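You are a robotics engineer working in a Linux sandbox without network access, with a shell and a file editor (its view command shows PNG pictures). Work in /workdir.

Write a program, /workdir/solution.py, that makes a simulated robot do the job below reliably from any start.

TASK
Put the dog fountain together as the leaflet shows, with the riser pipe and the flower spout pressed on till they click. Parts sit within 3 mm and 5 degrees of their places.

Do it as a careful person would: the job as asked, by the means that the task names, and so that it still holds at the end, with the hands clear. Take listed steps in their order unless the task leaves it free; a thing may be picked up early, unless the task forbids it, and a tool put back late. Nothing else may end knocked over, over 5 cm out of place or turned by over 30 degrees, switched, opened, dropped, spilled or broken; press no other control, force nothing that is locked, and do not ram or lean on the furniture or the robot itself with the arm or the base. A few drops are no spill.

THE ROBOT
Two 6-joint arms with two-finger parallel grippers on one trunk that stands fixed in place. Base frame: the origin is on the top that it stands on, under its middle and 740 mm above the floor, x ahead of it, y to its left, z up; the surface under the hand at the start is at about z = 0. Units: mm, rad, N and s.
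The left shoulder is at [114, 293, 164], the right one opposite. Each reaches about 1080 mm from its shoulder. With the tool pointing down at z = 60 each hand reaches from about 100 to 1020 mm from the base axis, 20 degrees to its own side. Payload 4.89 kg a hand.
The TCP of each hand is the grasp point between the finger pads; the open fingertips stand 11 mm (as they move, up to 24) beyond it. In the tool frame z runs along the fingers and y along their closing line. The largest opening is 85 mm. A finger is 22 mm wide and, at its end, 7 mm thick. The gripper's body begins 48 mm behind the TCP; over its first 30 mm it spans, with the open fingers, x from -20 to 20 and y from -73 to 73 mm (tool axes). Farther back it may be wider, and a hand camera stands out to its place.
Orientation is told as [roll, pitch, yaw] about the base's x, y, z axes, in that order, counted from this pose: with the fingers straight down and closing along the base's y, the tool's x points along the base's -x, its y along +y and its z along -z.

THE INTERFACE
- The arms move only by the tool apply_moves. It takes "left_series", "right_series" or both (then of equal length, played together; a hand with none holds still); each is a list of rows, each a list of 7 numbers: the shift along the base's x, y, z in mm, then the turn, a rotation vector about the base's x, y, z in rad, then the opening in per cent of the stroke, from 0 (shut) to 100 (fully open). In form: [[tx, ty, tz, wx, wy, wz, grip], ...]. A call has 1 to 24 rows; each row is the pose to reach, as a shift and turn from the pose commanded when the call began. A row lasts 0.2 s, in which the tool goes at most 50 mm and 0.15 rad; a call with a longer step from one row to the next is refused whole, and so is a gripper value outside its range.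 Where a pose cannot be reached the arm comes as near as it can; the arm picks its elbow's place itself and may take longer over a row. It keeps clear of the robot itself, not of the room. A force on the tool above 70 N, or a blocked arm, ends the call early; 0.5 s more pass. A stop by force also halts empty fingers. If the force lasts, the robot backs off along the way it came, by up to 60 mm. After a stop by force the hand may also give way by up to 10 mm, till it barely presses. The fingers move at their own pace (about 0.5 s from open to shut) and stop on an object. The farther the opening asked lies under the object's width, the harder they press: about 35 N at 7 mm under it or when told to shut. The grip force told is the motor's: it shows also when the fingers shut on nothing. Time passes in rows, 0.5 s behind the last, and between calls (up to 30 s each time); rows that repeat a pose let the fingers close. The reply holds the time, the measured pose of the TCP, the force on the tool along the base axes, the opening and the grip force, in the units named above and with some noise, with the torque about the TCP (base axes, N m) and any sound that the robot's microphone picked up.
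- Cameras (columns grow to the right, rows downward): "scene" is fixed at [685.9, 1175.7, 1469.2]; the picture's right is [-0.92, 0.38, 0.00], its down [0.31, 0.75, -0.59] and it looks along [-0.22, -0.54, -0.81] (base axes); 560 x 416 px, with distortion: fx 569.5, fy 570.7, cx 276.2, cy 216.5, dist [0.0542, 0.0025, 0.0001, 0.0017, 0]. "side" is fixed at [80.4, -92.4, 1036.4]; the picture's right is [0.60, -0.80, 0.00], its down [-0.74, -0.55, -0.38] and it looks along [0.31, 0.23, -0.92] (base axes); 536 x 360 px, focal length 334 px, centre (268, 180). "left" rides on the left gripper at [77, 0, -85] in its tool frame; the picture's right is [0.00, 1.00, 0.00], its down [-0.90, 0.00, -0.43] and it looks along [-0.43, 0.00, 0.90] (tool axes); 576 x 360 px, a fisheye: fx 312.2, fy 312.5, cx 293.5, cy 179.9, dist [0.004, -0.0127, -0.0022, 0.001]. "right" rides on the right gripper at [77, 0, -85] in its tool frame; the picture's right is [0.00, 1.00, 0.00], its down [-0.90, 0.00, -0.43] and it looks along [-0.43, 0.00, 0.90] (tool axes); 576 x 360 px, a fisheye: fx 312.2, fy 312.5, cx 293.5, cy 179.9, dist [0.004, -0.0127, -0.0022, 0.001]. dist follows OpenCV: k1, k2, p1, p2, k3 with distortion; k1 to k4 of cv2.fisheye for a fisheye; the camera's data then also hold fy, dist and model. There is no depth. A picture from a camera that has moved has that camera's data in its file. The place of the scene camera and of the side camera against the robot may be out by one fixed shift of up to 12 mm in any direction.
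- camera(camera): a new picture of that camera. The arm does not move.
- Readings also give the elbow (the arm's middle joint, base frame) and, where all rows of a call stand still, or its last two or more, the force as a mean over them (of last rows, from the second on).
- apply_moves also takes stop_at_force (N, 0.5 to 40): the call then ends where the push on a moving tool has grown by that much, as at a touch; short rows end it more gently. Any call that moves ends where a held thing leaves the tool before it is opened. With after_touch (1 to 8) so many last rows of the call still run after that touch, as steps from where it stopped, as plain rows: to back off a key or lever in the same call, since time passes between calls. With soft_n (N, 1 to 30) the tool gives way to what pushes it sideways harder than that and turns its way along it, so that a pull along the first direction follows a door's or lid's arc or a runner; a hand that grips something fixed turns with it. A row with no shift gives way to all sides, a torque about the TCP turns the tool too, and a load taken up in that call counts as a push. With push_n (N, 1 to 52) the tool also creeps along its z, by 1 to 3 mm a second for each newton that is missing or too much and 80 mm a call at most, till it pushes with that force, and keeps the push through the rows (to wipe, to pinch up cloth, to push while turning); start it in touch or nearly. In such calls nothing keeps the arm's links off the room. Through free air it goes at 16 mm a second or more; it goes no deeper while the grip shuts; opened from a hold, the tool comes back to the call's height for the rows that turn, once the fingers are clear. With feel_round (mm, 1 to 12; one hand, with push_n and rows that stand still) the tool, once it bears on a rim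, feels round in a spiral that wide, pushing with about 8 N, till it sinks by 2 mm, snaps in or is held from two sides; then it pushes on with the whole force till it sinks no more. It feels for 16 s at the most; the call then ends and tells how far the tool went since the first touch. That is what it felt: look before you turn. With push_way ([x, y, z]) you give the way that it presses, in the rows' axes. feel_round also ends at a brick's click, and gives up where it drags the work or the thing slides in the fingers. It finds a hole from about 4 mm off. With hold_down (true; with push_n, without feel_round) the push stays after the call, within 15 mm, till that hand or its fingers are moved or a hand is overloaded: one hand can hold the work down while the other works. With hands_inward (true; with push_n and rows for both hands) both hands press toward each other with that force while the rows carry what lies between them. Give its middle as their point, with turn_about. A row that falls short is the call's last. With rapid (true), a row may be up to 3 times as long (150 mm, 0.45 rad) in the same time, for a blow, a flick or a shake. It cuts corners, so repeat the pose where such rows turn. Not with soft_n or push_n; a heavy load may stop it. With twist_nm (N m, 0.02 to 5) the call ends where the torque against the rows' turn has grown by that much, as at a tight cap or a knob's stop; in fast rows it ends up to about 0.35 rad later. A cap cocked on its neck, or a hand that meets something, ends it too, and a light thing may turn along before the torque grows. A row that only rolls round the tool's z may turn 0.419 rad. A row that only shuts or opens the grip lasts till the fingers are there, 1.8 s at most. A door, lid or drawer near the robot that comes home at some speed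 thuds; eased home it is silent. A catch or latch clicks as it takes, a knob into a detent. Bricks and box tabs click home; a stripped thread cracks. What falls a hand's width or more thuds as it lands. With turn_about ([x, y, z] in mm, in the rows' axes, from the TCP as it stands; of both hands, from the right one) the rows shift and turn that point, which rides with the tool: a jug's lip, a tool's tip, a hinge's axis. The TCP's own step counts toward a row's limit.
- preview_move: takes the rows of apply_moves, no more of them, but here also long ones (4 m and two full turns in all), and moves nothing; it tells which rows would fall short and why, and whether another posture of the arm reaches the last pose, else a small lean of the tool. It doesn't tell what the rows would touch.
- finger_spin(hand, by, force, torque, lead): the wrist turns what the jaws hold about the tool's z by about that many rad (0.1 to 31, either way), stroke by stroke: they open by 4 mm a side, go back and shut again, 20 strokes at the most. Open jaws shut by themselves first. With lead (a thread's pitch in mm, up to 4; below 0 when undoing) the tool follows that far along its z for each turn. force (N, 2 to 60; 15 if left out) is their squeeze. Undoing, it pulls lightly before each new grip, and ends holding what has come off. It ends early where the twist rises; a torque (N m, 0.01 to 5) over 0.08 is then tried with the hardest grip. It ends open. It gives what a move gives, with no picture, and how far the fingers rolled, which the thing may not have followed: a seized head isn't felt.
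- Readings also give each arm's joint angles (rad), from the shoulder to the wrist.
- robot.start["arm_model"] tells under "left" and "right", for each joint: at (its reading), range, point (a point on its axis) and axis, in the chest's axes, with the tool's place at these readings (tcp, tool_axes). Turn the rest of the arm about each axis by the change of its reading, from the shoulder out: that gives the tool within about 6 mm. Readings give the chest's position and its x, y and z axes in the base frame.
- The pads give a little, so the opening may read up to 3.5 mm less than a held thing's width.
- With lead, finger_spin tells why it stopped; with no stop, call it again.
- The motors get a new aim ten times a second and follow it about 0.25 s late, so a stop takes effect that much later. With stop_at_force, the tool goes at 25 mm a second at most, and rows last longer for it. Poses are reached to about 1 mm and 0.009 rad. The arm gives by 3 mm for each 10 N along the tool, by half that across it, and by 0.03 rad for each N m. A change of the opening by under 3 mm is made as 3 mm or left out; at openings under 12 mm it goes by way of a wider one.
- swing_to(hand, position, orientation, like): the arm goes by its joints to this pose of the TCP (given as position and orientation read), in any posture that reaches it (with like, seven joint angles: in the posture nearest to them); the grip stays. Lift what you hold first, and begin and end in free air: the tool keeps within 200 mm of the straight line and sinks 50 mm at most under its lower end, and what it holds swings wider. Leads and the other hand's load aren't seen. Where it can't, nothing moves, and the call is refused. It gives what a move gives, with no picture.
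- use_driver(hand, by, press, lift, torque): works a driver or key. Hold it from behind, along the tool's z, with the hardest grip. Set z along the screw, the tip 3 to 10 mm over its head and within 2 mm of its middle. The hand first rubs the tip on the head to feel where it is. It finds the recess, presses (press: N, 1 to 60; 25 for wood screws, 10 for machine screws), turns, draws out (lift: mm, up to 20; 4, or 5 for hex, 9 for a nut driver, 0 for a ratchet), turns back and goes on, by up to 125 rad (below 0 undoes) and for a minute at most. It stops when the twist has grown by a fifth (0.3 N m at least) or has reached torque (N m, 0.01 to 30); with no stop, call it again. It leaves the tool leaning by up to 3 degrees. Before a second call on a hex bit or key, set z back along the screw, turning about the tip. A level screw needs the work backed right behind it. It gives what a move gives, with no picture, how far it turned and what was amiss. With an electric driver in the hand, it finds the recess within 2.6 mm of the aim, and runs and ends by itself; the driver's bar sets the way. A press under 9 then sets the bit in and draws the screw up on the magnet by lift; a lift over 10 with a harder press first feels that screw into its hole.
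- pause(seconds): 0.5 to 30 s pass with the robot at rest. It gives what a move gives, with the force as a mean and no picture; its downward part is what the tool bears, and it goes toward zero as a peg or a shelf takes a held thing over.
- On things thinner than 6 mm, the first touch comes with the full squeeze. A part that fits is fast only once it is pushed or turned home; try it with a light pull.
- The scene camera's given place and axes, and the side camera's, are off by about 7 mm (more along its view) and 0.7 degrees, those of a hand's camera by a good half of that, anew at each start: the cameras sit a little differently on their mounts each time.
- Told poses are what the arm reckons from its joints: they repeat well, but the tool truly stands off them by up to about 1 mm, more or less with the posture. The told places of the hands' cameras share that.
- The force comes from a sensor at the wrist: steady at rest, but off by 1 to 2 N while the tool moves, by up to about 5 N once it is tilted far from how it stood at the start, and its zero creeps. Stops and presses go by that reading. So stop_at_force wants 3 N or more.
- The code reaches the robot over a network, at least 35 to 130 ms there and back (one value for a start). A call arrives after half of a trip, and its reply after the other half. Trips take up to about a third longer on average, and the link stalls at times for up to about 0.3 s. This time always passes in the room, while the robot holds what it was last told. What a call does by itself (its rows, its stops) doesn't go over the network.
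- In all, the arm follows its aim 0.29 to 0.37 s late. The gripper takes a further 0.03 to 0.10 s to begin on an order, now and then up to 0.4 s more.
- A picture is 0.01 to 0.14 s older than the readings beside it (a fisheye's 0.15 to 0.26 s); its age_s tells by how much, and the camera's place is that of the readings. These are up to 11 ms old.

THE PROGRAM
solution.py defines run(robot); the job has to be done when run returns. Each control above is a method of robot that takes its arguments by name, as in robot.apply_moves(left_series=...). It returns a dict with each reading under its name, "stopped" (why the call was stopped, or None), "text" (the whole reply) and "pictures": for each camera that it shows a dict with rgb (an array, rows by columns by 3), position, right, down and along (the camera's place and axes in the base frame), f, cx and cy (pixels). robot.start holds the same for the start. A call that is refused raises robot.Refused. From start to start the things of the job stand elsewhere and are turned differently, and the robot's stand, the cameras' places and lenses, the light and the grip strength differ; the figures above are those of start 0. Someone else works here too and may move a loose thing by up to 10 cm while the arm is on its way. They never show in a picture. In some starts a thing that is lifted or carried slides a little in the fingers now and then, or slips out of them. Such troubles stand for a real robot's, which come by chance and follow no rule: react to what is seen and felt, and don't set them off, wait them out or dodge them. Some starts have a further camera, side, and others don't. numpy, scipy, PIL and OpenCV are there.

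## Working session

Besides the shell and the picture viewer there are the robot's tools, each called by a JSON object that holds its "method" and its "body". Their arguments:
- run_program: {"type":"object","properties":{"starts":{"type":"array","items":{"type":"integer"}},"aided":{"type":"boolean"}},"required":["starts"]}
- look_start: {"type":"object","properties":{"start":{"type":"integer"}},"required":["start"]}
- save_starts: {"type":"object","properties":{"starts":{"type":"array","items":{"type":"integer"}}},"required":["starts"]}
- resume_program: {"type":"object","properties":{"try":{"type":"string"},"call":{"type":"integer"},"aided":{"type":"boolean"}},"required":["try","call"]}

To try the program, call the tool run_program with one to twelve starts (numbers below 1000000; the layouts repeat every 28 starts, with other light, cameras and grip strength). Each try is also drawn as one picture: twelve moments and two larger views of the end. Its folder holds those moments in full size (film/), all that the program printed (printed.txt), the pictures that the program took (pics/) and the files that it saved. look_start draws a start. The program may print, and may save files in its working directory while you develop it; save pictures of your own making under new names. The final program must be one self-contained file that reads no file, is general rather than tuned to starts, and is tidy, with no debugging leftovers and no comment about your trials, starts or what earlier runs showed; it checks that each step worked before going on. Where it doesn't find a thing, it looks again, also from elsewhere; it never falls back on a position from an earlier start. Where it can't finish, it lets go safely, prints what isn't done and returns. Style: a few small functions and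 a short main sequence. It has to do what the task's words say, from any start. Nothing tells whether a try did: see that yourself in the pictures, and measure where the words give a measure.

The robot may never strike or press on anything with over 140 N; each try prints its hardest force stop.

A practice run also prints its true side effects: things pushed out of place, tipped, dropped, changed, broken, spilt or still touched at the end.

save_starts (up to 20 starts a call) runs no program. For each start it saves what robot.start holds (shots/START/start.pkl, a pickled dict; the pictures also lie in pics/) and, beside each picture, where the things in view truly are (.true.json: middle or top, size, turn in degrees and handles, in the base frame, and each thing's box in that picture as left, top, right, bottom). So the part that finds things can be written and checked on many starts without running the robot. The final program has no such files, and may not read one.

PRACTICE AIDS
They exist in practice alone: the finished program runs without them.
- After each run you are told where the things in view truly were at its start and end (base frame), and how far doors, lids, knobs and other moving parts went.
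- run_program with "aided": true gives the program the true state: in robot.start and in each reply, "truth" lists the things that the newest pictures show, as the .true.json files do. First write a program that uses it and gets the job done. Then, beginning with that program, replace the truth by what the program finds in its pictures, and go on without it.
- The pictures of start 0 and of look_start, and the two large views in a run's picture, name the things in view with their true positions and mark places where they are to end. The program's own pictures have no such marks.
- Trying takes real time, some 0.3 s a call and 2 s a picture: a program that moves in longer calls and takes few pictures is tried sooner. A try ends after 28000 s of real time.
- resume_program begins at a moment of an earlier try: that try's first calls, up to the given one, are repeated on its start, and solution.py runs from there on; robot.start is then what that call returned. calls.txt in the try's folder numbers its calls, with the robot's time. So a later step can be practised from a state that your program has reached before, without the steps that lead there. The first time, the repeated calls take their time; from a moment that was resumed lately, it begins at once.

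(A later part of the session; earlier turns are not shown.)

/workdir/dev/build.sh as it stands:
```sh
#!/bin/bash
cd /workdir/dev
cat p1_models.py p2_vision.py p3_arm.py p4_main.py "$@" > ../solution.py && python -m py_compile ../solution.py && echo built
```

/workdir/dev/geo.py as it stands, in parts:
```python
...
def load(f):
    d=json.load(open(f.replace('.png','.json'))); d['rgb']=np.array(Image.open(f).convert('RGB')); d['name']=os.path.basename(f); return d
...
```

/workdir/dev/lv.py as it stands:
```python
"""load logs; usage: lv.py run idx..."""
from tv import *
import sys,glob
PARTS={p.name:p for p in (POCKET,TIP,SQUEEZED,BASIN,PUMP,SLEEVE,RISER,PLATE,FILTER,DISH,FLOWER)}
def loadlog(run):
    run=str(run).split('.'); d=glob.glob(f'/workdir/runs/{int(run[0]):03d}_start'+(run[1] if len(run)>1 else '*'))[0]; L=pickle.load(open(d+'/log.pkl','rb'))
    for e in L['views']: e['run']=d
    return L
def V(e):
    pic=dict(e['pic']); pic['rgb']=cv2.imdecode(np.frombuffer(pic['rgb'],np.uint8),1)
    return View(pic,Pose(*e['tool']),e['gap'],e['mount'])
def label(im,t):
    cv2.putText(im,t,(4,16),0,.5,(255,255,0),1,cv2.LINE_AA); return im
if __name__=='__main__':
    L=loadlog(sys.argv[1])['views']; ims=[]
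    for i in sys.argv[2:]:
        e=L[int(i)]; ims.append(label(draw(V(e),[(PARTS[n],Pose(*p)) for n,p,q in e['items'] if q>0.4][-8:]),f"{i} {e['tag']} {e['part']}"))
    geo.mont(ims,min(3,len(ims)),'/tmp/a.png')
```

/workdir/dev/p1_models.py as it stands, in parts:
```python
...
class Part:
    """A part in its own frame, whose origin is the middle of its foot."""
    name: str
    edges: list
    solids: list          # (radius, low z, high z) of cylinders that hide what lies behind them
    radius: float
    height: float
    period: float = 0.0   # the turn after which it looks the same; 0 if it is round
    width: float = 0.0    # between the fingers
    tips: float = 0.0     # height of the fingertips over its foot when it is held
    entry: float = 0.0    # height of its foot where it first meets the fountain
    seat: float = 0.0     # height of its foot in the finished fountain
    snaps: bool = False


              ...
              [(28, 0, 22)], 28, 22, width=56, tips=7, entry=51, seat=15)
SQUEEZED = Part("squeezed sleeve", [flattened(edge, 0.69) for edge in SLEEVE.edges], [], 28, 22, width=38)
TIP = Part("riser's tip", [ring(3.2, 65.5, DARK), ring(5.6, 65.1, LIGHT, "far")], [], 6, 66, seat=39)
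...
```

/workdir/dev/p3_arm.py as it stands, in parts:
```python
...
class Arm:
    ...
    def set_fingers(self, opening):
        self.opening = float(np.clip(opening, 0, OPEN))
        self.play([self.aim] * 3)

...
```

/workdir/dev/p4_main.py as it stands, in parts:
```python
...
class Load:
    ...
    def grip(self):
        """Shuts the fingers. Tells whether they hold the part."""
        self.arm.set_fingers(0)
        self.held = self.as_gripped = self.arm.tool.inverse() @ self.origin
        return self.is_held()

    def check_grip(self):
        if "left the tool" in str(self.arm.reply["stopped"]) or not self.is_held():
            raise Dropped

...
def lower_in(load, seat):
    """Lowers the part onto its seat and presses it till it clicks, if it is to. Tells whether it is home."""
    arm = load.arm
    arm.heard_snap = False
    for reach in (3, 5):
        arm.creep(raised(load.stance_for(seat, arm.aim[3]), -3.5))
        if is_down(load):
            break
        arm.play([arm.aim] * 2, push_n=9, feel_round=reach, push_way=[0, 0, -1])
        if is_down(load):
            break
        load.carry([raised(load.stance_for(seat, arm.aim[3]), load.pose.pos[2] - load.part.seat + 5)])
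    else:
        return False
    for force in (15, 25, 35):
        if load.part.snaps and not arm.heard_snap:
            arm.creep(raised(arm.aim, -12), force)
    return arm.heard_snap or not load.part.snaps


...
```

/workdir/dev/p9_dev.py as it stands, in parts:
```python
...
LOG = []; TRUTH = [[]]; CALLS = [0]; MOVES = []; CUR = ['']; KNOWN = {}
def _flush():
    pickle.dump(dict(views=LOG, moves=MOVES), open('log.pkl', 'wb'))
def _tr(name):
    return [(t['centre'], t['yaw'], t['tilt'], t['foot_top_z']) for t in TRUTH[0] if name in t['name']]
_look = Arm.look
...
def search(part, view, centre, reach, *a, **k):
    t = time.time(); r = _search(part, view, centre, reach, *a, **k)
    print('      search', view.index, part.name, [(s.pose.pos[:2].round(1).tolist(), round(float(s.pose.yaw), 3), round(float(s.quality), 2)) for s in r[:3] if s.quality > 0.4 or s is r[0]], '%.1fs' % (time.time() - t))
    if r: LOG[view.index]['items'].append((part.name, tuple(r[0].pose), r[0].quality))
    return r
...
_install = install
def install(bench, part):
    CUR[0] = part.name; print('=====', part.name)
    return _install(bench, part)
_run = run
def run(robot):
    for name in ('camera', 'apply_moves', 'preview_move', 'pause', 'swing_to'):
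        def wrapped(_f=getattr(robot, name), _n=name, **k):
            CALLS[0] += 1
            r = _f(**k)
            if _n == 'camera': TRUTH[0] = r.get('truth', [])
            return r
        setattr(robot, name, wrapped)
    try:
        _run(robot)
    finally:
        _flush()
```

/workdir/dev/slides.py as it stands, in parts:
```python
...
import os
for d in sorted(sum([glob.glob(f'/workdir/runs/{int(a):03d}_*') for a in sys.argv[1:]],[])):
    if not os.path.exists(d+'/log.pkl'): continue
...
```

{"method": "run_program", "body": {"starts": [2,3,5,7,9,10], "aided": true}}

```text
start 2: the program ran to its end; ended at 257 s after 156 calls; force stops 0; side effects: none; picture: runs/018_start2/film.png
truly, at the start (base frame, mm): fountain basin middle [276.0, 143.0, 39.0], turned -84.0 degrees; cordless pump middle [195.0, 557.0, 21.0], turned -75.0 degrees; foam sleeve middle [442.0, 517.0, 11.0], turned -78.0 degrees; filter plate middle [273.0, 382.0, 11.0], turned -94.0 degrees; carbon filter middle [449.0, 258.0, 9.0], turned -7.0 degrees; carbon filter middle [491.0, 148.0, 9.0], turned 2.0 degrees; drinking dish middle [259.0, -87.0, 11.0], turned -86.0 degrees; riser pipe middle [236.0, -270.0, 33.0], turned -147.0 degrees; flower spout middle [443.0, -220.0, 17.0], turned 161.0 degrees; leaflet middle [639.0, 145.0, 133.0], turned -89.0 degrees
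truly, at the end (base frame, mm): fountain basin middle [276.0, 143.0, 39.0], turned -84.0 degrees; cordless pump middle [276.0, 143.0, 30.0], turned -127.0 degrees; foam sleeve middle [442.0, 516.0, 11.0], turned -75.0 degrees; filter plate middle [273.0, 382.0, 11.0], turned -94.0 degrees; carbon filter middle [449.0, 258.0, 9.0], turned -7.0 degrees; carbon filter middle [491.0, 148.0, 9.0], turned 2.0 degrees; drinking dish middle [259.0, -87.0, 11.0], turned -86.0 degrees; riser pipe middle [236.0, -270.0, 33.0], turned -147.0 degrees; flower spout middle [443.0, -220.0, 17.0], turned 161.0 degrees; clay flowerpot middle [675.0, -410.0, 44.0], turned 180.0 degrees
92.0 at [442.7 516.2  26.1   0.    0. ] gap 70.6 [([441.0, 516.0, 11.0], -75.0, 0, [0.0, 22.0])]
      fit foam sleeve [442.79 516.08   0.  ] yaw -0.000 tilt 0.000 q 0.99 in hand [-0.14 -0.12 26.1 ] 0.002
 [122] look 37 find_seat left t=201.7 at [276.7  141.7  106.5    0.     0.01] gap 85.0 [([442.0, 516.0, 11.0], -74.0, 0, [0.0, 22.0])]
      search 37 basin [([276.3, 141.9], -0.0, 1.0)] 0.0s
      search 37 pump [([276.7, 142.4], -0.0, 0.76), ([267.7, 142.0], -0.0, 0.6)] 0.0s
 [124] look 38 pick_up left t=205.5 at [443.3 516.6  91.7   0.    0. ] gap 85.0 [([442.0, 516.0, 11.0], -74.0, 0, [0.0, 22.0])]
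      search 38 foam sleeve [([443.8, 516.1], -0.0, 1.0)] 0.0s
 [127] look 39 pick_up left t=210.3 at [443.9 516.2  26.6   0.    0. ] gap 69.8 [([442.0, 516.0, 11.0], -74.0, 0, [0.0, 22.0])]
      fit foam sleeve [443.86 516.     0.  ] yaw -0.000 tilt 0.000 q 0.99 in hand [-0.01 -0.2  26.6 ] 0.002
 [134] look 40 find_seat left t=220.5 at [275.8 142.6 106.8   0.    0. ] gap 85.3 [([442.0, 517.0, 11.0], -75.0, 0, [0.0, 22.0])]
      search 40 basin [([276.5, 141.8], -0.0, 1.0), ([276.5, 141.6], -0.0, 1.0)] 0.0s
      search 40 pump [([276.7, 142.3], -0.0, 0.73), ([267.7, 141.9], -0.0, 0.68)] 0.0s
 [136] look 41 pick_up left t=224.3 at [443.2 516.1  91.1   0.    0. ] gap 85.3 [([442.0, 517.0, 11.0], -75.0, 0, [0.0, 22.0])]
      search 41 foam sleeve [([443.7, 516.2], -0.0, 1.0)] 0.0s
 [139] look 42 pick_up left t=229.1 at [443.7 516.5  26.    0.    0. ] gap 70.6 [([442.0, 517.0, 11.0], -75.0, 0, [0.0, 22.0])]
      fit foam sleeve [443.89 516.13   0.  ] yaw -0.000 tilt 0.000 q 0.98 in hand [-0.24 -0.37 26.  ] 0.002
 [146] look 43 find_seat left t=238.7 at [275.9 141.6 106.3   0.    0. ] gap 85.0 [([442.0, 516.0, 11.0], -75.0, 0, [0.0, 22.0])]
      search 43 basin [([276.6, 142.0], -0.0, 1.0)] 0.0s
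      search 43 pump [([276.7, 142.4], -0.0, 0.79), ([267.7, 142.0], -0.0, 0.6)] 0.0s
 [148] look 44 pick_up left t=242.6 at [443.6 516.1  91.8   0.   -0. ] gap 85.0 [([442.0, 516.0, 11.0], -75.0, 0, [0.0, 22.0])]
      search 44 foam sleeve [([444.2, 516.1], -0.0, 1.0)] 0.0s
 [151] look 45 pick_up left t=247.4 at [444.6 515.4  26.8   0.   -0. ] gap 69.8 [([442.0, 516.0, 11.0], -75.0, 0, [0.0, 22.0])]
      fit foam sleeve [444.   516.12   0.  ] yaw -0.000 tilt 0.000 q 0.99 in hand [ 0.6   0.67 26.8 ] -0.000
Stopped, since the foam sleeve could not be put in. Not done: foam sleeve, riser pipe, filter plate, carbon filter, carbon filter, drinking dish, flower spout

start 3: the program ran to its end; ended at 272 s after 153 calls; force stops 0; side effects: none; picture: runs/018_start3/film.png
truly, at the start (base frame, mm): fountain basin middle [254.0, 129.0, 39.0], turned -89.0 degrees; cordless pump middle [228.0, 553.0, 21.0], turned -86.0 degrees; foam sleeve middle [449.0, 507.0, 11.0], turned -83.0 degrees; filter plate middle [269.0, 386.0, 11.0], turned -74.0 degrees; carbon filter middle [432.0, 279.0, 9.0], turned -4.0 degrees; carbon filter middle [413.0, 87.0, 9.0], turned -21.0 degrees; drinking dish middle [274.0, -94.0, 11.0], turned -95.0 degrees; riser pipe middle [207.0, -247.0, 33.0], turned 146.0 degrees; flower spout middle [384.0, -262.0, 17.0], turned 178.0 degrees; leaflet middle [628.0, 244.0, 133.0], turned -99.0 degrees; clay flowerpot middle [665.0, 730.0, 44.0], turned -180.0 degrees
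truly, at the end (base frame, mm): fountain basin middle [254.0, 129.0, 39.0], turned -89.0 degrees; cordless pump middle [255.0, 129.0, 30.0], turned -118.0 degrees; foam sleeve middle [445.0, 498.0, 11.0], turned -75.0 degrees; filter plate middle [269.0, 386.0, 11.0], turned -74.0 degrees; carbon filter middle [432.0, 279.0, 9.0], turned -4.0 degrees; carbon filter middle [413.0, 87.0, 9.0], turned -21.0 degrees; drinking dish middle [274.0, -94.0, 11.0], turned -95.0 degrees; riser pipe middle [207.0, -247.0, 33.0], turned 146.0 degrees; flower spout middle [384.0, -262.0, 17.0], turned 178.0 degrees; leaflet middle [628.0, 244.0, 133.0], turned -99.0 degrees; clay flowerpot middle [675.0, -410.0, 44.0], turned -180.0 degrees
 [([446.0, 502.2], -0.0, 1.0)] 0.0s
 [112] look 36 pick_up left t=202.7 at [446.1  502.    26.9   -0.01  -0.  ] gap 69.9 [([445.0, 503.0, 11.0], -75.0, 0, [0.0, 22.0])]
      fit foam sleeve [445.99 502.31   0.  ] yaw -0.000 tilt 0.000 q 0.98 in hand [ 0.17  0.42 26.9 ] -0.002
 [119] look 37 find_seat left t=213.5 at [253.7  128.   105.8   -0.01  -0.  ] gap 85.1 [([445.0, 502.0, 11.0], -75.0, 0, [0.0, 22.0])]
      search 37 basin [([254.1, 128.2], -0.0, 1.0)] 0.0s
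      search 37 pump [([255.0, 127.8], -0.0, 0.72)] 0.0s
 [121] look 38 pick_up left t=217.6 at [446.3  502.6   90.9   -0.01  -0.  ] gap 85.1 [([445.0, 502.0, 11.0], -75.0, 0, [0.0, 22.0])]
      search 38 foam sleeve [([445.9, 500.8], -0.0, 0.99)] 0.0s
 [124] look 39 pick_up left t=222.7 at [445.9  500.8   26.3   -0.01  -0.  ] gap 70.3 [([445.0, 502.0, 11.0], -75.0, 0, [0.0, 22.0])]
      fit foam sleeve [445.93 501.19   0.  ] yaw -0.000 tilt 0.000 q 0.99 in hand [ 0.03  0.45 26.3 ] -0.002
 [131] look 40 find_seat left t=233.0 at [253.9  129.   106.5   -0.01  -0.  ] gap 85.1 [([445.0, 501.0, 11.0], -75.0, 0, [0.0, 22.0])]
      search 40 basin [([254.2, 128.2], -0.0, 1.0)] 0.0s
      search 40 pump [([254.9, 127.8], -0.0, 0.73)] 0.0s
 [133] look 41 pick_up left t=237.1 at [446.3  501.1   91.4   -0.01  -0.  ] gap 85.1 [([445.0, 501.0, 11.0], -75.0, 0, [0.0, 22.0])]
      search 41 foam sleeve [([445.8, 499.6], -0.0, 0.99)] 0.0s
 [136] look 42 pick_up left t=242.2 at [445.9  499.9   26.8   -0.01  -0.  ] gap 70.3 [([445.0, 501.0, 11.0], -75.0, 0, [0.0, 22.0])]
      fit foam sleeve [445.89 499.64   0.  ] yaw -0.000 tilt 0.000 q 0.99 in hand [ 0.09 -0.2  26.8 ] -0.003
 [143] look 43 find_seat left t=253.2 at [254.1  128.4  106.4   -0.01  -0.  ] gap 85.1 [([445.0, 500.0, 11.0], -75.0, 0, [0.0, 22.0])]
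      search 43 basin [([254.2, 128.3], -0.0, 1.0)] 0.0s
      search 43 pump [([255.0, 127.8], -0.0, 0.71)] 0.0s
 [145] look 44 pick_up left t=257.4 at [446.   499.9   91.4   -0.01  -0.  ] gap 85.1 [([445.0, 500.0, 11.0], -75.0, 0, [0.0, 22.0])]
      search 44 foam sleeve [([446.0, 498.4], -0.0, 1.0)] 0.0s
 [148] look 45 pick_up left t=262.4 at [446.2  498.5   26.4   -0.01  -0.  ] gap 69.9 [([445.0, 500.0, 11.0], -75.0, 0, [0.0, 22.0])]
      fit foam sleeve [445.32 498.47   0.  ] yaw -0.000 tilt 0.000 q 0.98 in hand [ 0.96  0.08 26.4 ] -0.003
Stopped, since the foam sleeve could not be put in. Not done: foam sleeve, riser pipe, filter plate, carbon filter, carbon filter, drinking dish, flower spout

start 5: the program ran to its end; ended at 258 s after 157 calls; force stops 0; side effects: none; picture: runs/018_start5/film.png
truly, at the start (base frame, mm): fountain basin middle [296.0, 143.0, 39.0], turned -85.0 degrees; cordless pump middle [202.0, 559.0, 21.0], turned -81.0 degrees; foam sleeve middle [461.0, 447.0, 11.0], turned -106.0 degrees; filter plate middle [256.0, 380.0, 11.0], turned -70.0 degrees; carbon filter middle [431.0, 323.0, 9.0], turned -39.0 degrees; carbon filter middle [495.0, 24.0, 9.0], turned -6.0 degrees; drinking dish middle [288.0, -93.0, 11.0], turned -85.0 degrees; riser pipe middle [122.0, -110.0, 33.0], turned -169.0 degrees; flower spout middle [481.0, -240.0, 17.0], turned -172.0 degrees; leaflet middle [645.0, 131.0, 133.0], turned -87.0 degrees; clay flowerpot middle [665.0, 730.0, 44.0], turned 180.0 degrees
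truly, at the end (base frame, mm): fountain basin middle [296.0, 143.0, 39.0], turned -85.0 degrees; cordless pump middle [296.0, 143.0, 30.0], turned -135.0 degrees; foam sleeve middle [460.0, 441.0, 11.0], turned -105.0 degrees; filter plate middle [256.0, 380.0, 11.0], turned -70.0 degrees; carbon filter middle [431.0, 323.0, 9.0], turned -39.0 degrees; carbon filter middle [495.0, 24.0, 9.0], turned -6.0 degrees; drinking dish middle [288.0, -93.0, 11.0], turned -85.0 degrees; riser pipe middle [122.0, -110.0, 33.0], turned -169.0 degrees; flower spout middle [481.0, -240.0, 17.0], turned -172.0 degrees; clay flowerpot middle [675.0, -410.0, 44.0], turned 180.0 degrees
up left t=192.8 at [460.7  443.4   26.5   -0.01  -0.  ] gap 70.3 [([461.0, 445.0, 11.0], -105.0, 0, [0.0, 22.0])]
      fit foam sleeve [460.48 443.92   0.  ] yaw -0.000 tilt 0.000 q 0.99 in hand [ 0.28  0.52 26.5 ] -0.002
 [123] look 38 find_seat left t=203.0 at [294.2 142.6 106.4  -0.   -0. ] gap 85.1 [([461.0, 443.0, 11.0], -105.0, 0, [0.0, 22.0])]
      search 38 basin [([294.9, 141.8], -0.0, 0.93)] 0.0s
      search 38 pump [([296.0, 141.6], -0.0, 0.72), ([285.9, 142.1], -0.0, 0.58)] 0.0s
 [125] look 39 pick_up left t=206.6 at [460.8 444.2  91.6  -0.   -0. ] gap 85.1 [([461.0, 443.0, 11.0], -105.0, 0, [0.0, 22.0])]
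      search 39 foam sleeve [([460.3, 442.7], -0.0, 1.0)] 0.0s
 [128] look 40 pick_up left t=211.5 at [460.4 442.3  26.5  -0.   -0. ] gap 70.3 [([461.0, 443.0, 11.0], -105.0, 0, [0.0, 22.0])]
      fit foam sleeve [460.6  442.77   0.  ] yaw -0.000 tilt 0.000 q 0.99 in hand [-0.15  0.47 26.5 ] -0.002
 [135] look 41 find_seat left t=221.9 at [295.  142.3 106.9  -0.    0. ] gap 85.1 [([461.0, 442.0, 11.0], -105.0, 0, [0.0, 22.0])]
      search 41 basin [([294.9, 142.3], -0.0, 0.93)] 0.0s
      search 41 pump [([295.8, 142.1], -0.0, 0.72), ([285.9, 142.5], -0.0, 0.62)] 0.0s
 [137] look 42 pick_up left t=225.6 at [460.7 442.6  91.3  -0.   -0. ] gap 85.1 [([461.0, 442.0, 11.0], -105.0, 0, [0.0, 22.0])]
      search 42 foam sleeve [([459.9, 441.7], -0.0, 1.0)] 0.0s
 [140] look 43 pick_up left t=230.4 at [460.7 441.8  26.5  -0.    0. ] gap 70.3 [([461.0, 442.0, 11.0], -105.0, 0, [0.0, 22.0])]
      fit foam sleeve [460.36 441.85   0.  ] yaw -0.000 tilt 0.000 q 0.99 in hand [ 0.34  0.11 26.5 ] 0.000
 [147] look 44 find_seat left t=240.7 at [294.4 141.8 107.   -0.   -0. ] gap 85.1 [([460.0, 442.0, 11.0], -105.0, 0, [0.0, 22.0])]
      search 44 basin [([295.2, 142.0], -0.0, 0.95)] 0.0s
      search 44 pump [([296.1, 141.8], -0.0, 0.72), ([286.3, 142.3], -0.0, 0.62)] 0.0s
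 [149] look 45 pick_up left t=244.4 at [460.5 441.9  91.6  -0.   -0. ] gap 85.1 [([460.0, 442.0, 11.0], -105.0, 0, [0.0, 22.0])]
      search 45 foam sleeve [([459.6, 441.2], -0.0, 0.99)] 0.0s
 [152] look 46 pick_up left t=249.3 at [459.7 441.1  26.1  -0.   -0. ] gap 70.3 [([460.0, 442.0, 11.0], -105.0, 0, [0.0, 22.0])]
      fit foam sleeve [459.82 441.33   0.  ] yaw -0.000 tilt 0.000 q 0.99 in hand [-0.07  0.31 26.1 ] -0.002
Stopped, since the foam sleeve could not be put in. Not done: foam sleeve, riser pipe, filter plate, carbon filter, carbon filter, drinking dish, flower spout

start 7: the program ran to its end; ended at 246 s after 144 calls; force stops 0; side effects: none; picture: runs/018_start7/film.png
truly, at the start (base frame, mm): fountain basin middle [259.0, 144.0, 39.0], turned -98.0 degrees; cordless pump middle [222.0, 579.0, 21.0], turned -91.0 degrees; foam sleeve middle [406.0, 571.0, 11.0], turned -77.0 degrees; filter plate middle [293.0, 379.0, 11.0], turned -76.0 degrees; carbon filter middle [454.0, 217.0, 9.0], turned 21.0 degrees; carbon filter middle [451.0, 85.0, 9.0], turned 5.0 degrees; drinking dish middle [274.0, -86.0, 11.0], turned -92.0 degrees; riser pipe middle [201.0, -220.0, 33.0], turned -171.0 degrees; flower spout middle [393.0, -243.0, 17.0], turned -142.0 degrees; clay flowerpot middle [665.0, 730.0, 44.0], turned 180.0 degrees; leaflet middle [630.0, 179.0, 133.0], turned -86.0 degrees
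truly, at the end (base frame, mm): fountain basin middle [259.0, 144.0, 39.0], turned -98.0 degrees; cordless pump middle [258.0, 144.0, 30.0], turned -142.0 degrees; foam sleeve middle [387.0, 528.0, 11.0], turned -75.0 degrees; filter plate middle [293.0, 379.0, 11.0], turned -76.0 degrees; carbon filter middle [454.0, 217.0, 9.0], turned 21.0 degrees; carbon filter middle [451.0, 85.0, 9.0], turned 5.0 degrees; drinking dish middle [274.0, -86.0, 11.0], turned -92.0 degrees; riser pipe middle [201.0, -220.0, 33.0], turned -171.0 degrees; flower spout middle [393.0, -243.0, 17.0], turned -142.0 degrees; clay flowerpot middle [675.0, -410.0, 44.0], turned 180.0 degrees; leaflet middle [630.0, 179.0, 133.0], turned -86.0 degrees
am sleeve [([384.4, 526.1], -0.0, 0.99)] 0.0s
 [103] look 34 pick_up left t=181.6 at [384.5 526.   26.5   0.    0. ] gap 70.4 [([386.0, 526.0, 11.0], -77.0, 0, [0.0, 22.0])]
      fit foam sleeve [384.54 526.27   0.  ] yaw -0.000 tilt 0.000 q 0.99 in hand [-0.05  0.37 26.5 ] 0.000
 [110] look 35 find_seat left t=191.8 at [256.7  144.4  106.8    0.01   0.  ] gap 85.1 [([386.0, 526.0, 11.0], -75.0, 0, [0.0, 22.0])]
      search 35 basin [([257.4, 144.3], -0.0, 1.0)] 0.0s
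      search 35 pump [([257.1, 144.2], -0.0, 0.87)] 0.0s
 [112] look 36 pick_up left t=195.6 at [384.4  526.1   91.1    0.01   0.  ] gap 85.1 [([386.0, 526.0, 11.0], -75.0, 0, [0.0, 22.0])]
      search 36 foam sleeve [([385.0, 526.8], -0.0, 1.0)] 0.0s
 [115] look 37 pick_up left t=200.4 at [385.1  527.3   26.4    0.01   0.  ] gap 70.4 [([386.0, 526.0, 11.0], -75.0, 0, [0.0, 22.0])]
      fit foam sleeve [385.11 526.59   0.  ] yaw -0.000 tilt 0.000 q 1.00 in hand [-0.06 -0.61 26.4 ] 0.002
 [122] look 38 find_seat left t=210.4 at [257.9  144.5  106.2    0.01   0.  ] gap 85.1 [([387.0, 527.0, 11.0], -73.0, 0, [0.0, 22.0])]
      search 38 basin [([257.4, 144.4], -0.0, 1.0)] 0.0s
      search 38 pump [([256.9, 144.3], -0.0, 0.87)] 0.0s
 [124] look 39 pick_up left t=214.2 at [384.7  527.    91.1    0.01   0.  ] gap 85.1 [([387.0, 527.0, 11.0], -73.0, 0, [0.0, 22.0])]
      search 39 foam sleeve [([385.9, 527.5], -0.0, 1.0)] 0.0s
 [127] look 40 pick_up left t=219.1 at [386.1  527.3   26.3    0.01   0.  ] gap 70.4 [([387.0, 527.0, 11.0], -73.0, 0, [0.0, 22.0])]
      fit foam sleeve [386.06 527.31   0.  ] yaw -0.000 tilt 0.000 q 0.99 in hand [-0.01  0.11 26.3 ] 0.002
 [134] look 41 find_seat left t=228.8 at [257.3  144.6  106.3    0.01   0.  ] gap 85.1 [([387.0, 528.0, 11.0], -75.0, 0, [0.0, 22.0])]
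      search 41 basin [([257.3, 144.4], -0.0, 1.0)] 0.0s
      search 41 pump [([256.9, 144.4], -0.0, 0.84)] 0.0s
 [136] look 42 pick_up left t=232.7 at [385.6  527.4   91.9    0.01   0.  ] gap 85.1 [([387.0, 528.0, 11.0], -75.0, 0, [0.0, 22.0])]
      search 42 foam sleeve [([385.5, 528.2], -0.0, 0.99)] 0.0s
 [139] look 43 pick_up left t=237.5 at [385.7  528.2   26.4    0.01   0.  ] gap 70.4 [([387.0, 528.0, 11.0], -75.0, 0, [0.0, 22.0])]
      fit foam sleeve [385.55 528.12   0.  ] yaw -0.000 tilt 0.000 q 0.99 in hand [ 0.1  -0.03 26.4 ] 0.002
Stopped, since the foam sleeve could not be put in. Not done: foam sleeve, riser pipe, filter plate, carbon filter, carbon filter, drinking dish, flower spout

start 9: the program ran to its end; ended at 268 s after 153 calls; force stops 0; side effects: none; picture: runs/018_start9/film.png
truly, at the start (base frame, mm): fountain basin middle [282.0, 140.0, 39.0], turned -91.0 degrees; cordless pump middle [250.0, 558.0, 21.0], turned -77.0 degrees; foam sleeve middle [407.0, 551.0, 11.0], turned -112.0 degrees; filter plate middle [242.0, 398.0, 11.0], turned -87.0 degrees; carbon filter middle [408.0, 296.0, 9.0], turned -27.0 degrees; carbon filter middle [424.0, -42.0, 9.0], turned 29.0 degrees; drinking dish middle [266.0, -86.0, 11.0], turned -90.0 degrees; riser pipe middle [231.0, -269.0, 33.0], turned 148.0 degrees; flower spout middle [310.0, -287.0, 17.0], turned 160.0 degrees; leaflet middle [619.0, 184.0, 133.0], turned -83.0 degrees; clay flowerpot middle [665.0, 730.0, 44.0], turned 180.0 degrees
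truly, at the end (base frame, mm): fountain basin middle [282.0, 140.0, 39.0], turned -91.0 degrees; cordless pump middle [282.0, 139.0, 30.0], turned -114.0 degrees; foam sleeve middle [406.0, 545.0, 11.0], turned -105.0 degrees; filter plate middle [242.0, 398.0, 11.0], turned -87.0 degrees; carbon filter middle [408.0, 296.0, 9.0], turned -27.0 degrees; carbon filter middle [424.0, -42.0, 9.0], turned 29.0 degrees; drinking dish middle [266.0, -86.0, 11.0], turned -90.0 degrees; riser pipe middle [231.0, -269.0, 33.0], turned 148.0 degrees; flower spout middle [310.0, -287.0, 17.0], turned 160.0 degrees; clay flowerpot middle [675.0, -410.0, 44.0], turned 180.0 degrees; leaflet middle [619.0, 184.0, 133.0], turned -83.0 degrees
, 0, [0.0, 22.0])]
      search 35 foam sleeve [([404.7, 547.1], -0.0, 1.0)] 0.0s
 [112] look 36 pick_up left t=199.1 at [404.6 547.9  26.4  -0.    0. ] gap 70.4 [([405.0, 548.0, 11.0], -105.0, 0, [0.0, 22.0])]
      fit foam sleeve [404.58 547.     0.  ] yaw -0.000 tilt 0.000 q 0.99 in hand [ 0.02 -0.82 26.4 ] 0.000
 [119] look 37 find_seat left t=209.6 at [280.6 139.1 106.6   0.    0. ] gap 85.1 [([405.0, 548.0, 11.0], -105.0, 0, [0.0, 22.0])]
      search 37 basin [([280.7, 139.4], -0.0, 1.0)] 0.0s
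      search 37 pump [([280.9, 138.9], -0.0, 0.83)] 0.0s
 [121] look 38 pick_up left t=213.7 at [404.3 546.7  91.6  -0.    0. ] gap 85.1 [([405.0, 548.0, 11.0], -105.0, 0, [0.0, 22.0])]
      search 38 foam sleeve [([404.7, 546.3], -0.0, 1.0)] 0.0s
 [124] look 39 pick_up left t=218.7 at [405.1 546.6  26.4  -0.    0. ] gap 70.4 [([405.0, 548.0, 11.0], -105.0, 0, [0.0, 22.0])]
      fit foam sleeve [404.71 546.34   0.  ] yaw -0.000 tilt 0.000 q 1.00 in hand [ 0.39 -0.26 26.4 ] 0.000
 [131] look 40 find_seat left t=229.1 at [280.  139.6 106.5  -0.    0. ] gap 85.1 [([406.0, 547.0, 11.0], -105.0, 0, [0.0, 22.0])]
      search 40 basin [([280.8, 139.3], -0.0, 1.0)] 0.0s
      search 40 pump [([280.9, 138.8], -0.0, 0.81)] 0.0s
 [133] look 41 pick_up left t=233.2 at [404.3 546.1  91.5   0.    0. ] gap 85.1 [([406.0, 547.0, 11.0], -105.0, 0, [0.0, 22.0])]
      search 41 foam sleeve [([405.7, 545.8], -0.0, 1.0)] 0.0s
 [136] look 42 pick_up left t=238.2 at [405.7 545.8  26.3  -0.    0. ] gap 70.4 [([406.0, 547.0, 11.0], -105.0, 0, [0.0, 22.0])]
      fit foam sleeve [405.68 545.36   0.  ] yaw -0.000 tilt 0.000 q 0.99 in hand [ 0.02 -0.36 26.3 ] 0.000
 [143] look 43 find_seat left t=249.5 at [280.7 139.6 106.5  -0.    0. ] gap 85.1 [([407.0, 546.0, 11.0], -105.0, 0, [0.0, 22.0])]
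      search 43 basin [([280.8, 139.3], -0.0, 1.0)] 0.0s
      search 43 pump [([281.0, 138.9], -0.0, 0.83)] 0.0s
 [145] look 44 pick_up left t=253.6 at [405.4 546.2  91.5  -0.    0. ] gap 85.1 [([407.0, 546.0, 11.0], -105.0, 0, [0.0, 22.0])]
      search 44 foam sleeve [([405.8, 545.2], -0.0, 1.0)] 0.0s
 [148] look 45 pick_up left t=258.6 at [406.5 545.   26.5  -0.    0. ] gap 70.4 [([407.0, 546.0, 11.0], -105.0, 0, [0.0, 22.0])]
      fit foam sleeve [406.17 545.1    0.  ] yaw -0.000 tilt 0.000 q 1.00 in hand [ 0.33  0.15 26.5 ] 0.000
Stopped, since the foam sleeve could not be put in. Not done: foam sleeve, riser pipe, filter plate, carbon filter, carbon filter, drinking dish, flower spout

start 10: the program ran to its end; ended at 251 s after 148 calls; force stops 0; side effects: none; picture: runs/018_start10/film.png
truly, at the start (base frame, mm): fountain basin middle [308.0, 129.0, 39.0], turned -90.0 degrees; cordless pump middle [190.0, 546.0, 21.0], turned -96.0 degrees; foam sleeve middle [385.0, 552.0, 11.0], turned -90.0 degrees; filter plate middle [260.0, 385.0, 11.0], turned -81.0 degrees; carbon filter middle [446.0, 346.0, 9.0], turned -10.0 degrees; carbon filter middle [466.0, 87.0, 9.0], turned 12.0 degrees; drinking dish middle [206.0, -97.0, 11.0], turned -91.0 degrees; riser pipe middle [318.0, -272.0, 33.0], turned -156.0 degrees; flower spout middle [434.0, -269.0, 17.0], turned -171.0 degrees; leaflet middle [643.0, 53.0, 133.0], turned -89.0 degrees
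truly, at the end (base frame, mm): fountain basin middle [308.0, 129.0, 39.0], turned -90.0 degrees; cordless pump middle [308.0, 129.0, 30.0], turned -147.0 degrees; foam sleeve middle [388.0, 596.0, 11.0], turned -75.0 degrees; filter plate middle [260.0, 385.0, 11.0], turned -81.0 degrees; carbon filter middle [446.0, 346.0, 9.0], turned -10.0 degrees; carbon filter middle [466.0, 87.0, 9.0], turned 12.0 degrees; drinking dish middle [206.0, -97.0, 11.0], turned -91.0 degrees; riser pipe middle [318.0, -272.0, 33.0], turned -156.0 degrees; flower spout middle [434.0, -269.0, 17.0], turned -171.0 degrees; clay flowerpot middle [675.0, -410.0, 44.0], turned 180.0 degrees
.0], -86.0, 0, [0.0, 22.0])]
      search 34 foam sleeve [([386.3, 598.3], -0.0, 1.0)] 0.0s
 [107] look 35 pick_up left t=182.3 at [386.7 598.3  26.4  -0.    0. ] gap 70.4 [([387.0, 599.0, 11.0], -86.0, 0, [0.0, 22.0])]
      fit foam sleeve [386.7  598.11   0.  ] yaw -0.000 tilt 0.000 q 0.99 in hand [-0.   -0.19 26.4 ] 0.000
 [114] look 36 find_seat left t=193.0 at [307.1 128.7 106.3  -0.   -0. ] gap 85.1 [([387.0, 598.0, 11.0], -84.0, 0, [0.0, 22.0])]
      search 36 basin [([307.4, 128.7], -0.0, 1.0)] 0.0s
      search 36 pump [([307.3, 128.4], -0.0, 0.84)] 0.0s
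 [116] look 37 pick_up left t=197.2 at [386.  598.6  91.8  -0.    0. ] gap 85.1 [([387.0, 598.0, 11.0], -84.0, 0, [0.0, 22.0])]
      search 37 foam sleeve [([386.8, 597.1], -0.0, 1.0)] 0.0s
 [119] look 38 pick_up left t=202.1 at [386.8 597.3  26.2  -0.    0. ] gap 70.4 [([387.0, 598.0, 11.0], -84.0, 0, [0.0, 22.0])]
      fit foam sleeve [386.65 596.95   0.  ] yaw -0.000 tilt 0.000 q 0.99 in hand [ 0.15 -0.35 26.2 ] 0.000
 [126] look 39 find_seat left t=212.8 at [307.3 128.7 106.4  -0.    0. ] gap 85.1 [([388.0, 597.0, 11.0], -76.0, 0, [0.0, 22.0])]
      search 39 basin [([307.7, 128.9], -0.0, 1.0)] 0.0s
      search 39 pump [([307.7, 128.7], -0.0, 0.79)] 0.0s
 [128] look 40 pick_up left t=217.0 at [386.2 597.2  91.4  -0.    0. ] gap 85.1 [([388.0, 597.0, 11.0], -76.0, 0, [0.0, 22.0])]
      search 40 foam sleeve [([387.4, 596.5], -0.0, 1.0)] 0.0s
 [131] look 41 pick_up left t=221.8 at [387.3 596.9  26.5  -0.    0. ] gap 70.4 [([388.0, 597.0, 11.0], -76.0, 0, [0.0, 22.0])]
      fit foam sleeve [387.12 596.41   0.  ] yaw -0.000 tilt 0.000 q 0.99 in hand [ 0.18 -0.44 26.5 ] 0.000
 [138] look 42 find_seat left t=232.7 at [307.9 128.8 106.8  -0.    0. ] gap 85.1 [([388.0, 597.0, 11.0], -75.0, 0, [0.0, 22.0])]
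      search 42 basin [([307.8, 128.7], -0.0, 1.0)] 0.0s
      search 42 pump [([307.8, 128.4], -0.0, 0.81)] 0.0s
 [140] look 43 pick_up left t=236.9 at [387.5 596.5  91.5  -0.    0. ] gap 85.1 [([388.0, 597.0, 11.0], -75.0, 0, [0.0, 22.0])]
      search 43 foam sleeve [([387.3, 595.9], -0.0, 1.0)] 0.0s
 [143] look 44 pick_up left t=241.7 at [387.4 596.4  26.4  -0.    0. ] gap 70.4 [([388.0, 597.0, 11.0], -75.0, 0, [0.0, 22.0])]
      fit foam sleeve [387.39 595.98   0.  ] yaw -0.000 tilt 0.000 q 1.00 in hand [ 0.01 -0.37 26.4 ] 0.000
Stopped, since the foam sleeve could not be put in. Not done: foam sleeve, riser pipe, filter plate, carbon filter, carbon filter, drinking dish, flower spout
```

```bash
cd /workdir/dev && python - <<'E'
from lv import *
for st in (2,10):
    M=loadlog(f'18.{st}')['moves']
    for m in [m for m in M if m['part']=='foam sleeve'][:18]: print(m['call'],m['stance'].round(1),m['gap'],m['ok'],m['force'])
E
grep -A12 "===== foam" ../runs/018_start2/printed.txt | cut -c1-250; sed -n 55,66p ../runs/018_start2/calls.txt | cut -c1-300
```

```text
61 [275.8 141.7 107.   -0.   -0. ] 85.3 True [ 0.4  0.7 -0.2]
63 [445.2 517.1  92.1  -0.   -0. ] 85.3 True [0.2 0.4 0.2]
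65 [443.7 516.8  71.9  -0.   -0. ] 70.6 True [-0.3  0.1  0.5]
66 [443.5 516.8  26.6  -0.    0. ] 70.6 True [ 0.6 -0.3 -0.1]
68 [443.5 516.7  26.7  -0.    0. ] 31.7 True [0.4 0.6 0.9]
69 [443.5 516.7  26.7  -0.    0. ] 62.6 True [0.4 0.6 0.4]
70 [443.3 516.6  91.1  -0.    0. ] 62.6 True [ 0.5  0.5 -0.8]
71 [443.4 516.6  91.   -0.    0. ] 85.3 True [ 0.6  0.6 -0.8]
73 [276.  142.5 106.6   0.    0. ] 85.3 True [0.  0.1 0.2]
75 [443.5 517.   91.1  -0.    0. ] 85.3 True [0.4 0.7 0.5]
77 [444.2 516.4  71.5  -0.    0. ] 70.6 True [-0.4  0.5  0.2]
78 [443.8 516.9  26.2  -0.    0. ] 70.6 True [0.  0.6 0.6]
80 [443.5 516.6  27.7   0.   -0. ] 31.7 True [-0.1 -0.4  3.7]
81 [443.6 516.5  26.4   0.   -0. ] 62.6 True [ 0.   0.4 -0.3]
82 [443.9 516.7  91.6   0.   -0. ] 62.6 True [ 0.2  0.4 -0.6]
83 [443.9 516.6  91.5   0.   -0. ] 85.3 True [ 0.3  0.5 -0.4]
85 [276.3 142.  105.9   0.    0. ] 85.3 True [-0.3  1.1  0.1]
87 [443.3 516.9  91.4   0.   -0. ] 85.3 True [0.7 1.3 0.4]
61 [307.6 129.3 106.7  -0.    0. ] 85.1 True [-0.1 -0.1  0. ]
63 [384.3 553.4  91.3  -0.    0. ] 85.1 True [-0.2 -0.5  0.5]
65 [384.5 550.3  71.   -0.    0. ] 70.4 True [0.1 0.1 0.7]
66 [384.9 550.5  26.4  -0.    0. ] 70.4 True [-0.1 -0.2  0.6]
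68 [385.  550.6  27.   -0.    0. ] 31.7 True [ 0.1 -0.3  3.6]
69 [384.9 550.4  26.5  -0.    0. ] 63.5 True [0.  0.1 0.5]
70 [384.5 550.5  91.5  -0.    0. ] 63.5 True [ 0.  -0.1 -0.3]
71 [384.5 550.5  91.5  -0.    0. ] 85.1 True [ 0.   0.1 -0.1]
73 [307.1 129.1 106.7  -0.    0. ] 85.1 True [ 0.1 -0.1  0.5]
75 [384.4 550.8  91.5  -0.   -0. ] 85.1 True [ 0.1 -0.2  0.7]
77 [383.8 550.2  71.4  -0.   -0. ] 70.4 True [ 0.3 -0.3  0.8]
78 [384.  550.2  26.2  -0.    0. ] 70.4 True [-0.2  0.   0.7]
80 [384.  550.2  26.3  -0.    0. ] 70.4 True [0.1 0.2 0.4]
81 [384.1 550.1  91.6  -0.    0. ] 70.4 True [-0.2 -0.1 -0.2]
82 [384.1 550.1  91.5  -0.    0. ] 85.1 True [-0.1 -0.2 -0.3]
84 [307.8 128.8 106.7  -0.    0. ] 85.1 True [-0.2 -0.4  0.6]
86 [384.1 550.1  91.7  -0.   -0. ] 85.1 True [0.  0.1 0.7]
89 [308.3 128.6 106.4  -0.    0. ] 85.1 True [ 0.1 -0.3  0.6]
===== foam sleeve
 [62] look 22 find_seat left t=108.1 at [275.8 141.7 107.   -0.   -0. ] gap 85.3 [([442.0, 517.0, 11.0], -78.0, 0, [0.0, 22.0])]
      search 22 basin [([276.4, 141.9], -0.0, 0.99)] 0.0s
      search 22 pump [([276.7, 142.3], -0.0, 0.76), ([267.6, 141.9], -0.0, 0.65)] 0.0s
 [64] look 23 pick_up left t=111.9 at [445.2 517.1  92.1  -0.   -0. ] gap 85.3 [([442.0, 517.0, 11.0], -78.0, 0, [0.0, 22.0])]
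      search 23 foam sleeve [([443.5, 516.7], -0.0, 0.98)] 0.0s
 [67] look 24 pick_up left t=116.7 at [443.5 516.8  26.6  -0.    0. ] gap 70.6 [([442.0, 517.0, 11.0], -78.0, 0, [0.0, 22.0])]
      fit foam sleeve [443.9  516.98   0.  ] yaw -0.000 tilt 0.000 q 1.00 in hand [-0.4   0.18 26.6 ] 0.000
 [74] look 25 find_seat left t=126.9 at [276.  142.5 106.6   0.    0. ] gap 85.3 [([442.0, 517.0, 11.0], -75.0, 0, [0.0, 22.0])]
      search 25 basin [([276.3, 141.9], -0.0, 1.0)] 0.0s
      search 25 pump [([276.8, 142.3], -0.0, 0.79), ([267.6, 142.0], -0.0, 0.66)] 0.0s
 [76] look 26 pick_up left t=130.7 at [443.5 517.   91.1  -0.    0. ] gap 85.3 [([442.0, 517.0, 11.0], -75.0, 0, [0.0, 22.0])]
      search 26 foam sleeve [([443.7, 516.7], -0.0, 1.0)] 0.0s
55 102.1 s apply_moves
56 103.6 s apply_moves
57 105.0 s apply_moves
58 106.5 s apply_moves
59 106.5 s camera
60 106.6 s preview_move
61 108.1 s apply_moves
62 108.1 s camera
63 111.9 s apply_moves
64 111.9 s camera
65 113.2 s apply_moves
66 116.7 s apply_moves
```

```bash
cd /workdir/dev && python - <<'E'
s=open('p4_main.py').read()
s=s.replace('''        self.arm.set_fingers(0)
        self.held''','''        self.arm.set_fingers(self.shape.grip)
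        self.held''')
s=s.replace('''    arm.set_fingers(0)
    load.check_grip()''','''    arm.set_fingers(load.shape.grip)
    load.check_grip()''')
open('p4_main.py','w').write(s)
s=open('p1_models.py').read()
s=s.replace('''    snaps: bool = False''','''    grip: float = 0.0     # the opening asked of the fingers
    snaps: bool = False''')
s=s.replace("[], 28, 22, width=38)","[], 28, 22, width=38, grip=36)")
open('p1_models.py','w').write(s)
s=open('p9_dev.py').read()
s=s.replace('''        _flush()
''','''        _flush()
        print('\\n' * 2500)
''')
open('p9_dev.py','w').write(s)
E
tail -8 p9_dev.py; ./build.sh p9_dev.py
```

```text
            if _n == 'camera': TRUTH[0] = r.get('truth', [])
            return r
        setattr(robot, name, wrapped)
    try:
        _run(robot)
    finally:
        _flush()
        print('\n' * 2500)
built
```

```bash
cd /workdir/dev && python - <<'E'
s=open('p9_dev.py').read()
s=s.replace('''        print('\\n' * 2500)
''','')
s=s.replace('''def _flush():
''','''import builtins, io
TEXT = io.StringIO()
def print(*a):
    builtins.print(*a, file=TEXT)
    if str(a[0]).startswith(('Stopped', 'SUM')): builtins.print(*a)
def _flush():
    open('log.txt', 'w').write(TEXT.getvalue())
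''')
s=s.replace('''    return _install(bench, part)''','''    return _install(bench, part)
def _wrap(name):
    f = globals()[name]
    def g(*a, **k):
        try:
            r = f(*a, **k)
        except Exception as e:
            print('   ##', name, 'raised', repr(e)); raise
        if not r and name not in ('put_back', 'take_out'): print('   ##', name, 'failed')
        if name in ('put_back', 'take_out'): print('   ##', name)
        return r
    globals()[name] = g
for _n in ('plan_grasp', 'pick_up', 'bring_over', 'lower_in', 'is_seated', 'put_back', 'take_out', 'sight_seat'): _wrap(_n)''')
open('p9_dev.py','w').write(s)
E
cat > ev.py <<'E'
"""events of runs: ev.py 19 20"""
import sys,glob,re
for d in sorted(sum([glob.glob(f'/workdir/runs/{int(a):03d}_*') for a in sys.argv[1:]],[]),key=lambda d:(d.split('/')[-1][:3],int(d.split('start')[-1]))):
    try: T=open(d+'/log.txt').read().split('\n')
    except FileNotFoundError: continue
    out=[]
    for l in T:
        if l.startswith('====='): out.append('| '+l[6:].split()[-1][:6])
        elif '##' in l: out.append('['+l.split('##')[1].strip()+']')
        elif 'feel_round' in l: out.append('feel'+(re.search(r'touch: (\[.*?\])',l).group(1).replace(' ','') if 'touch: [' in l else ''))
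        elif l.startswith('   check'): out.append(l.split()[-1])
        elif 'MOVED' in l: out.append('<moved %s>'%l.split()[3])
        elif 'left the tool' in l: out.append('<slip>')
        elif l.startswith('Stopped'): out.append(l[:70])
        elif l.startswith('   mount'): out.append('m')
    print(d.split('/')[-1],' '.join(out))
E
./build.sh p9_dev.py
```

```text
built
```

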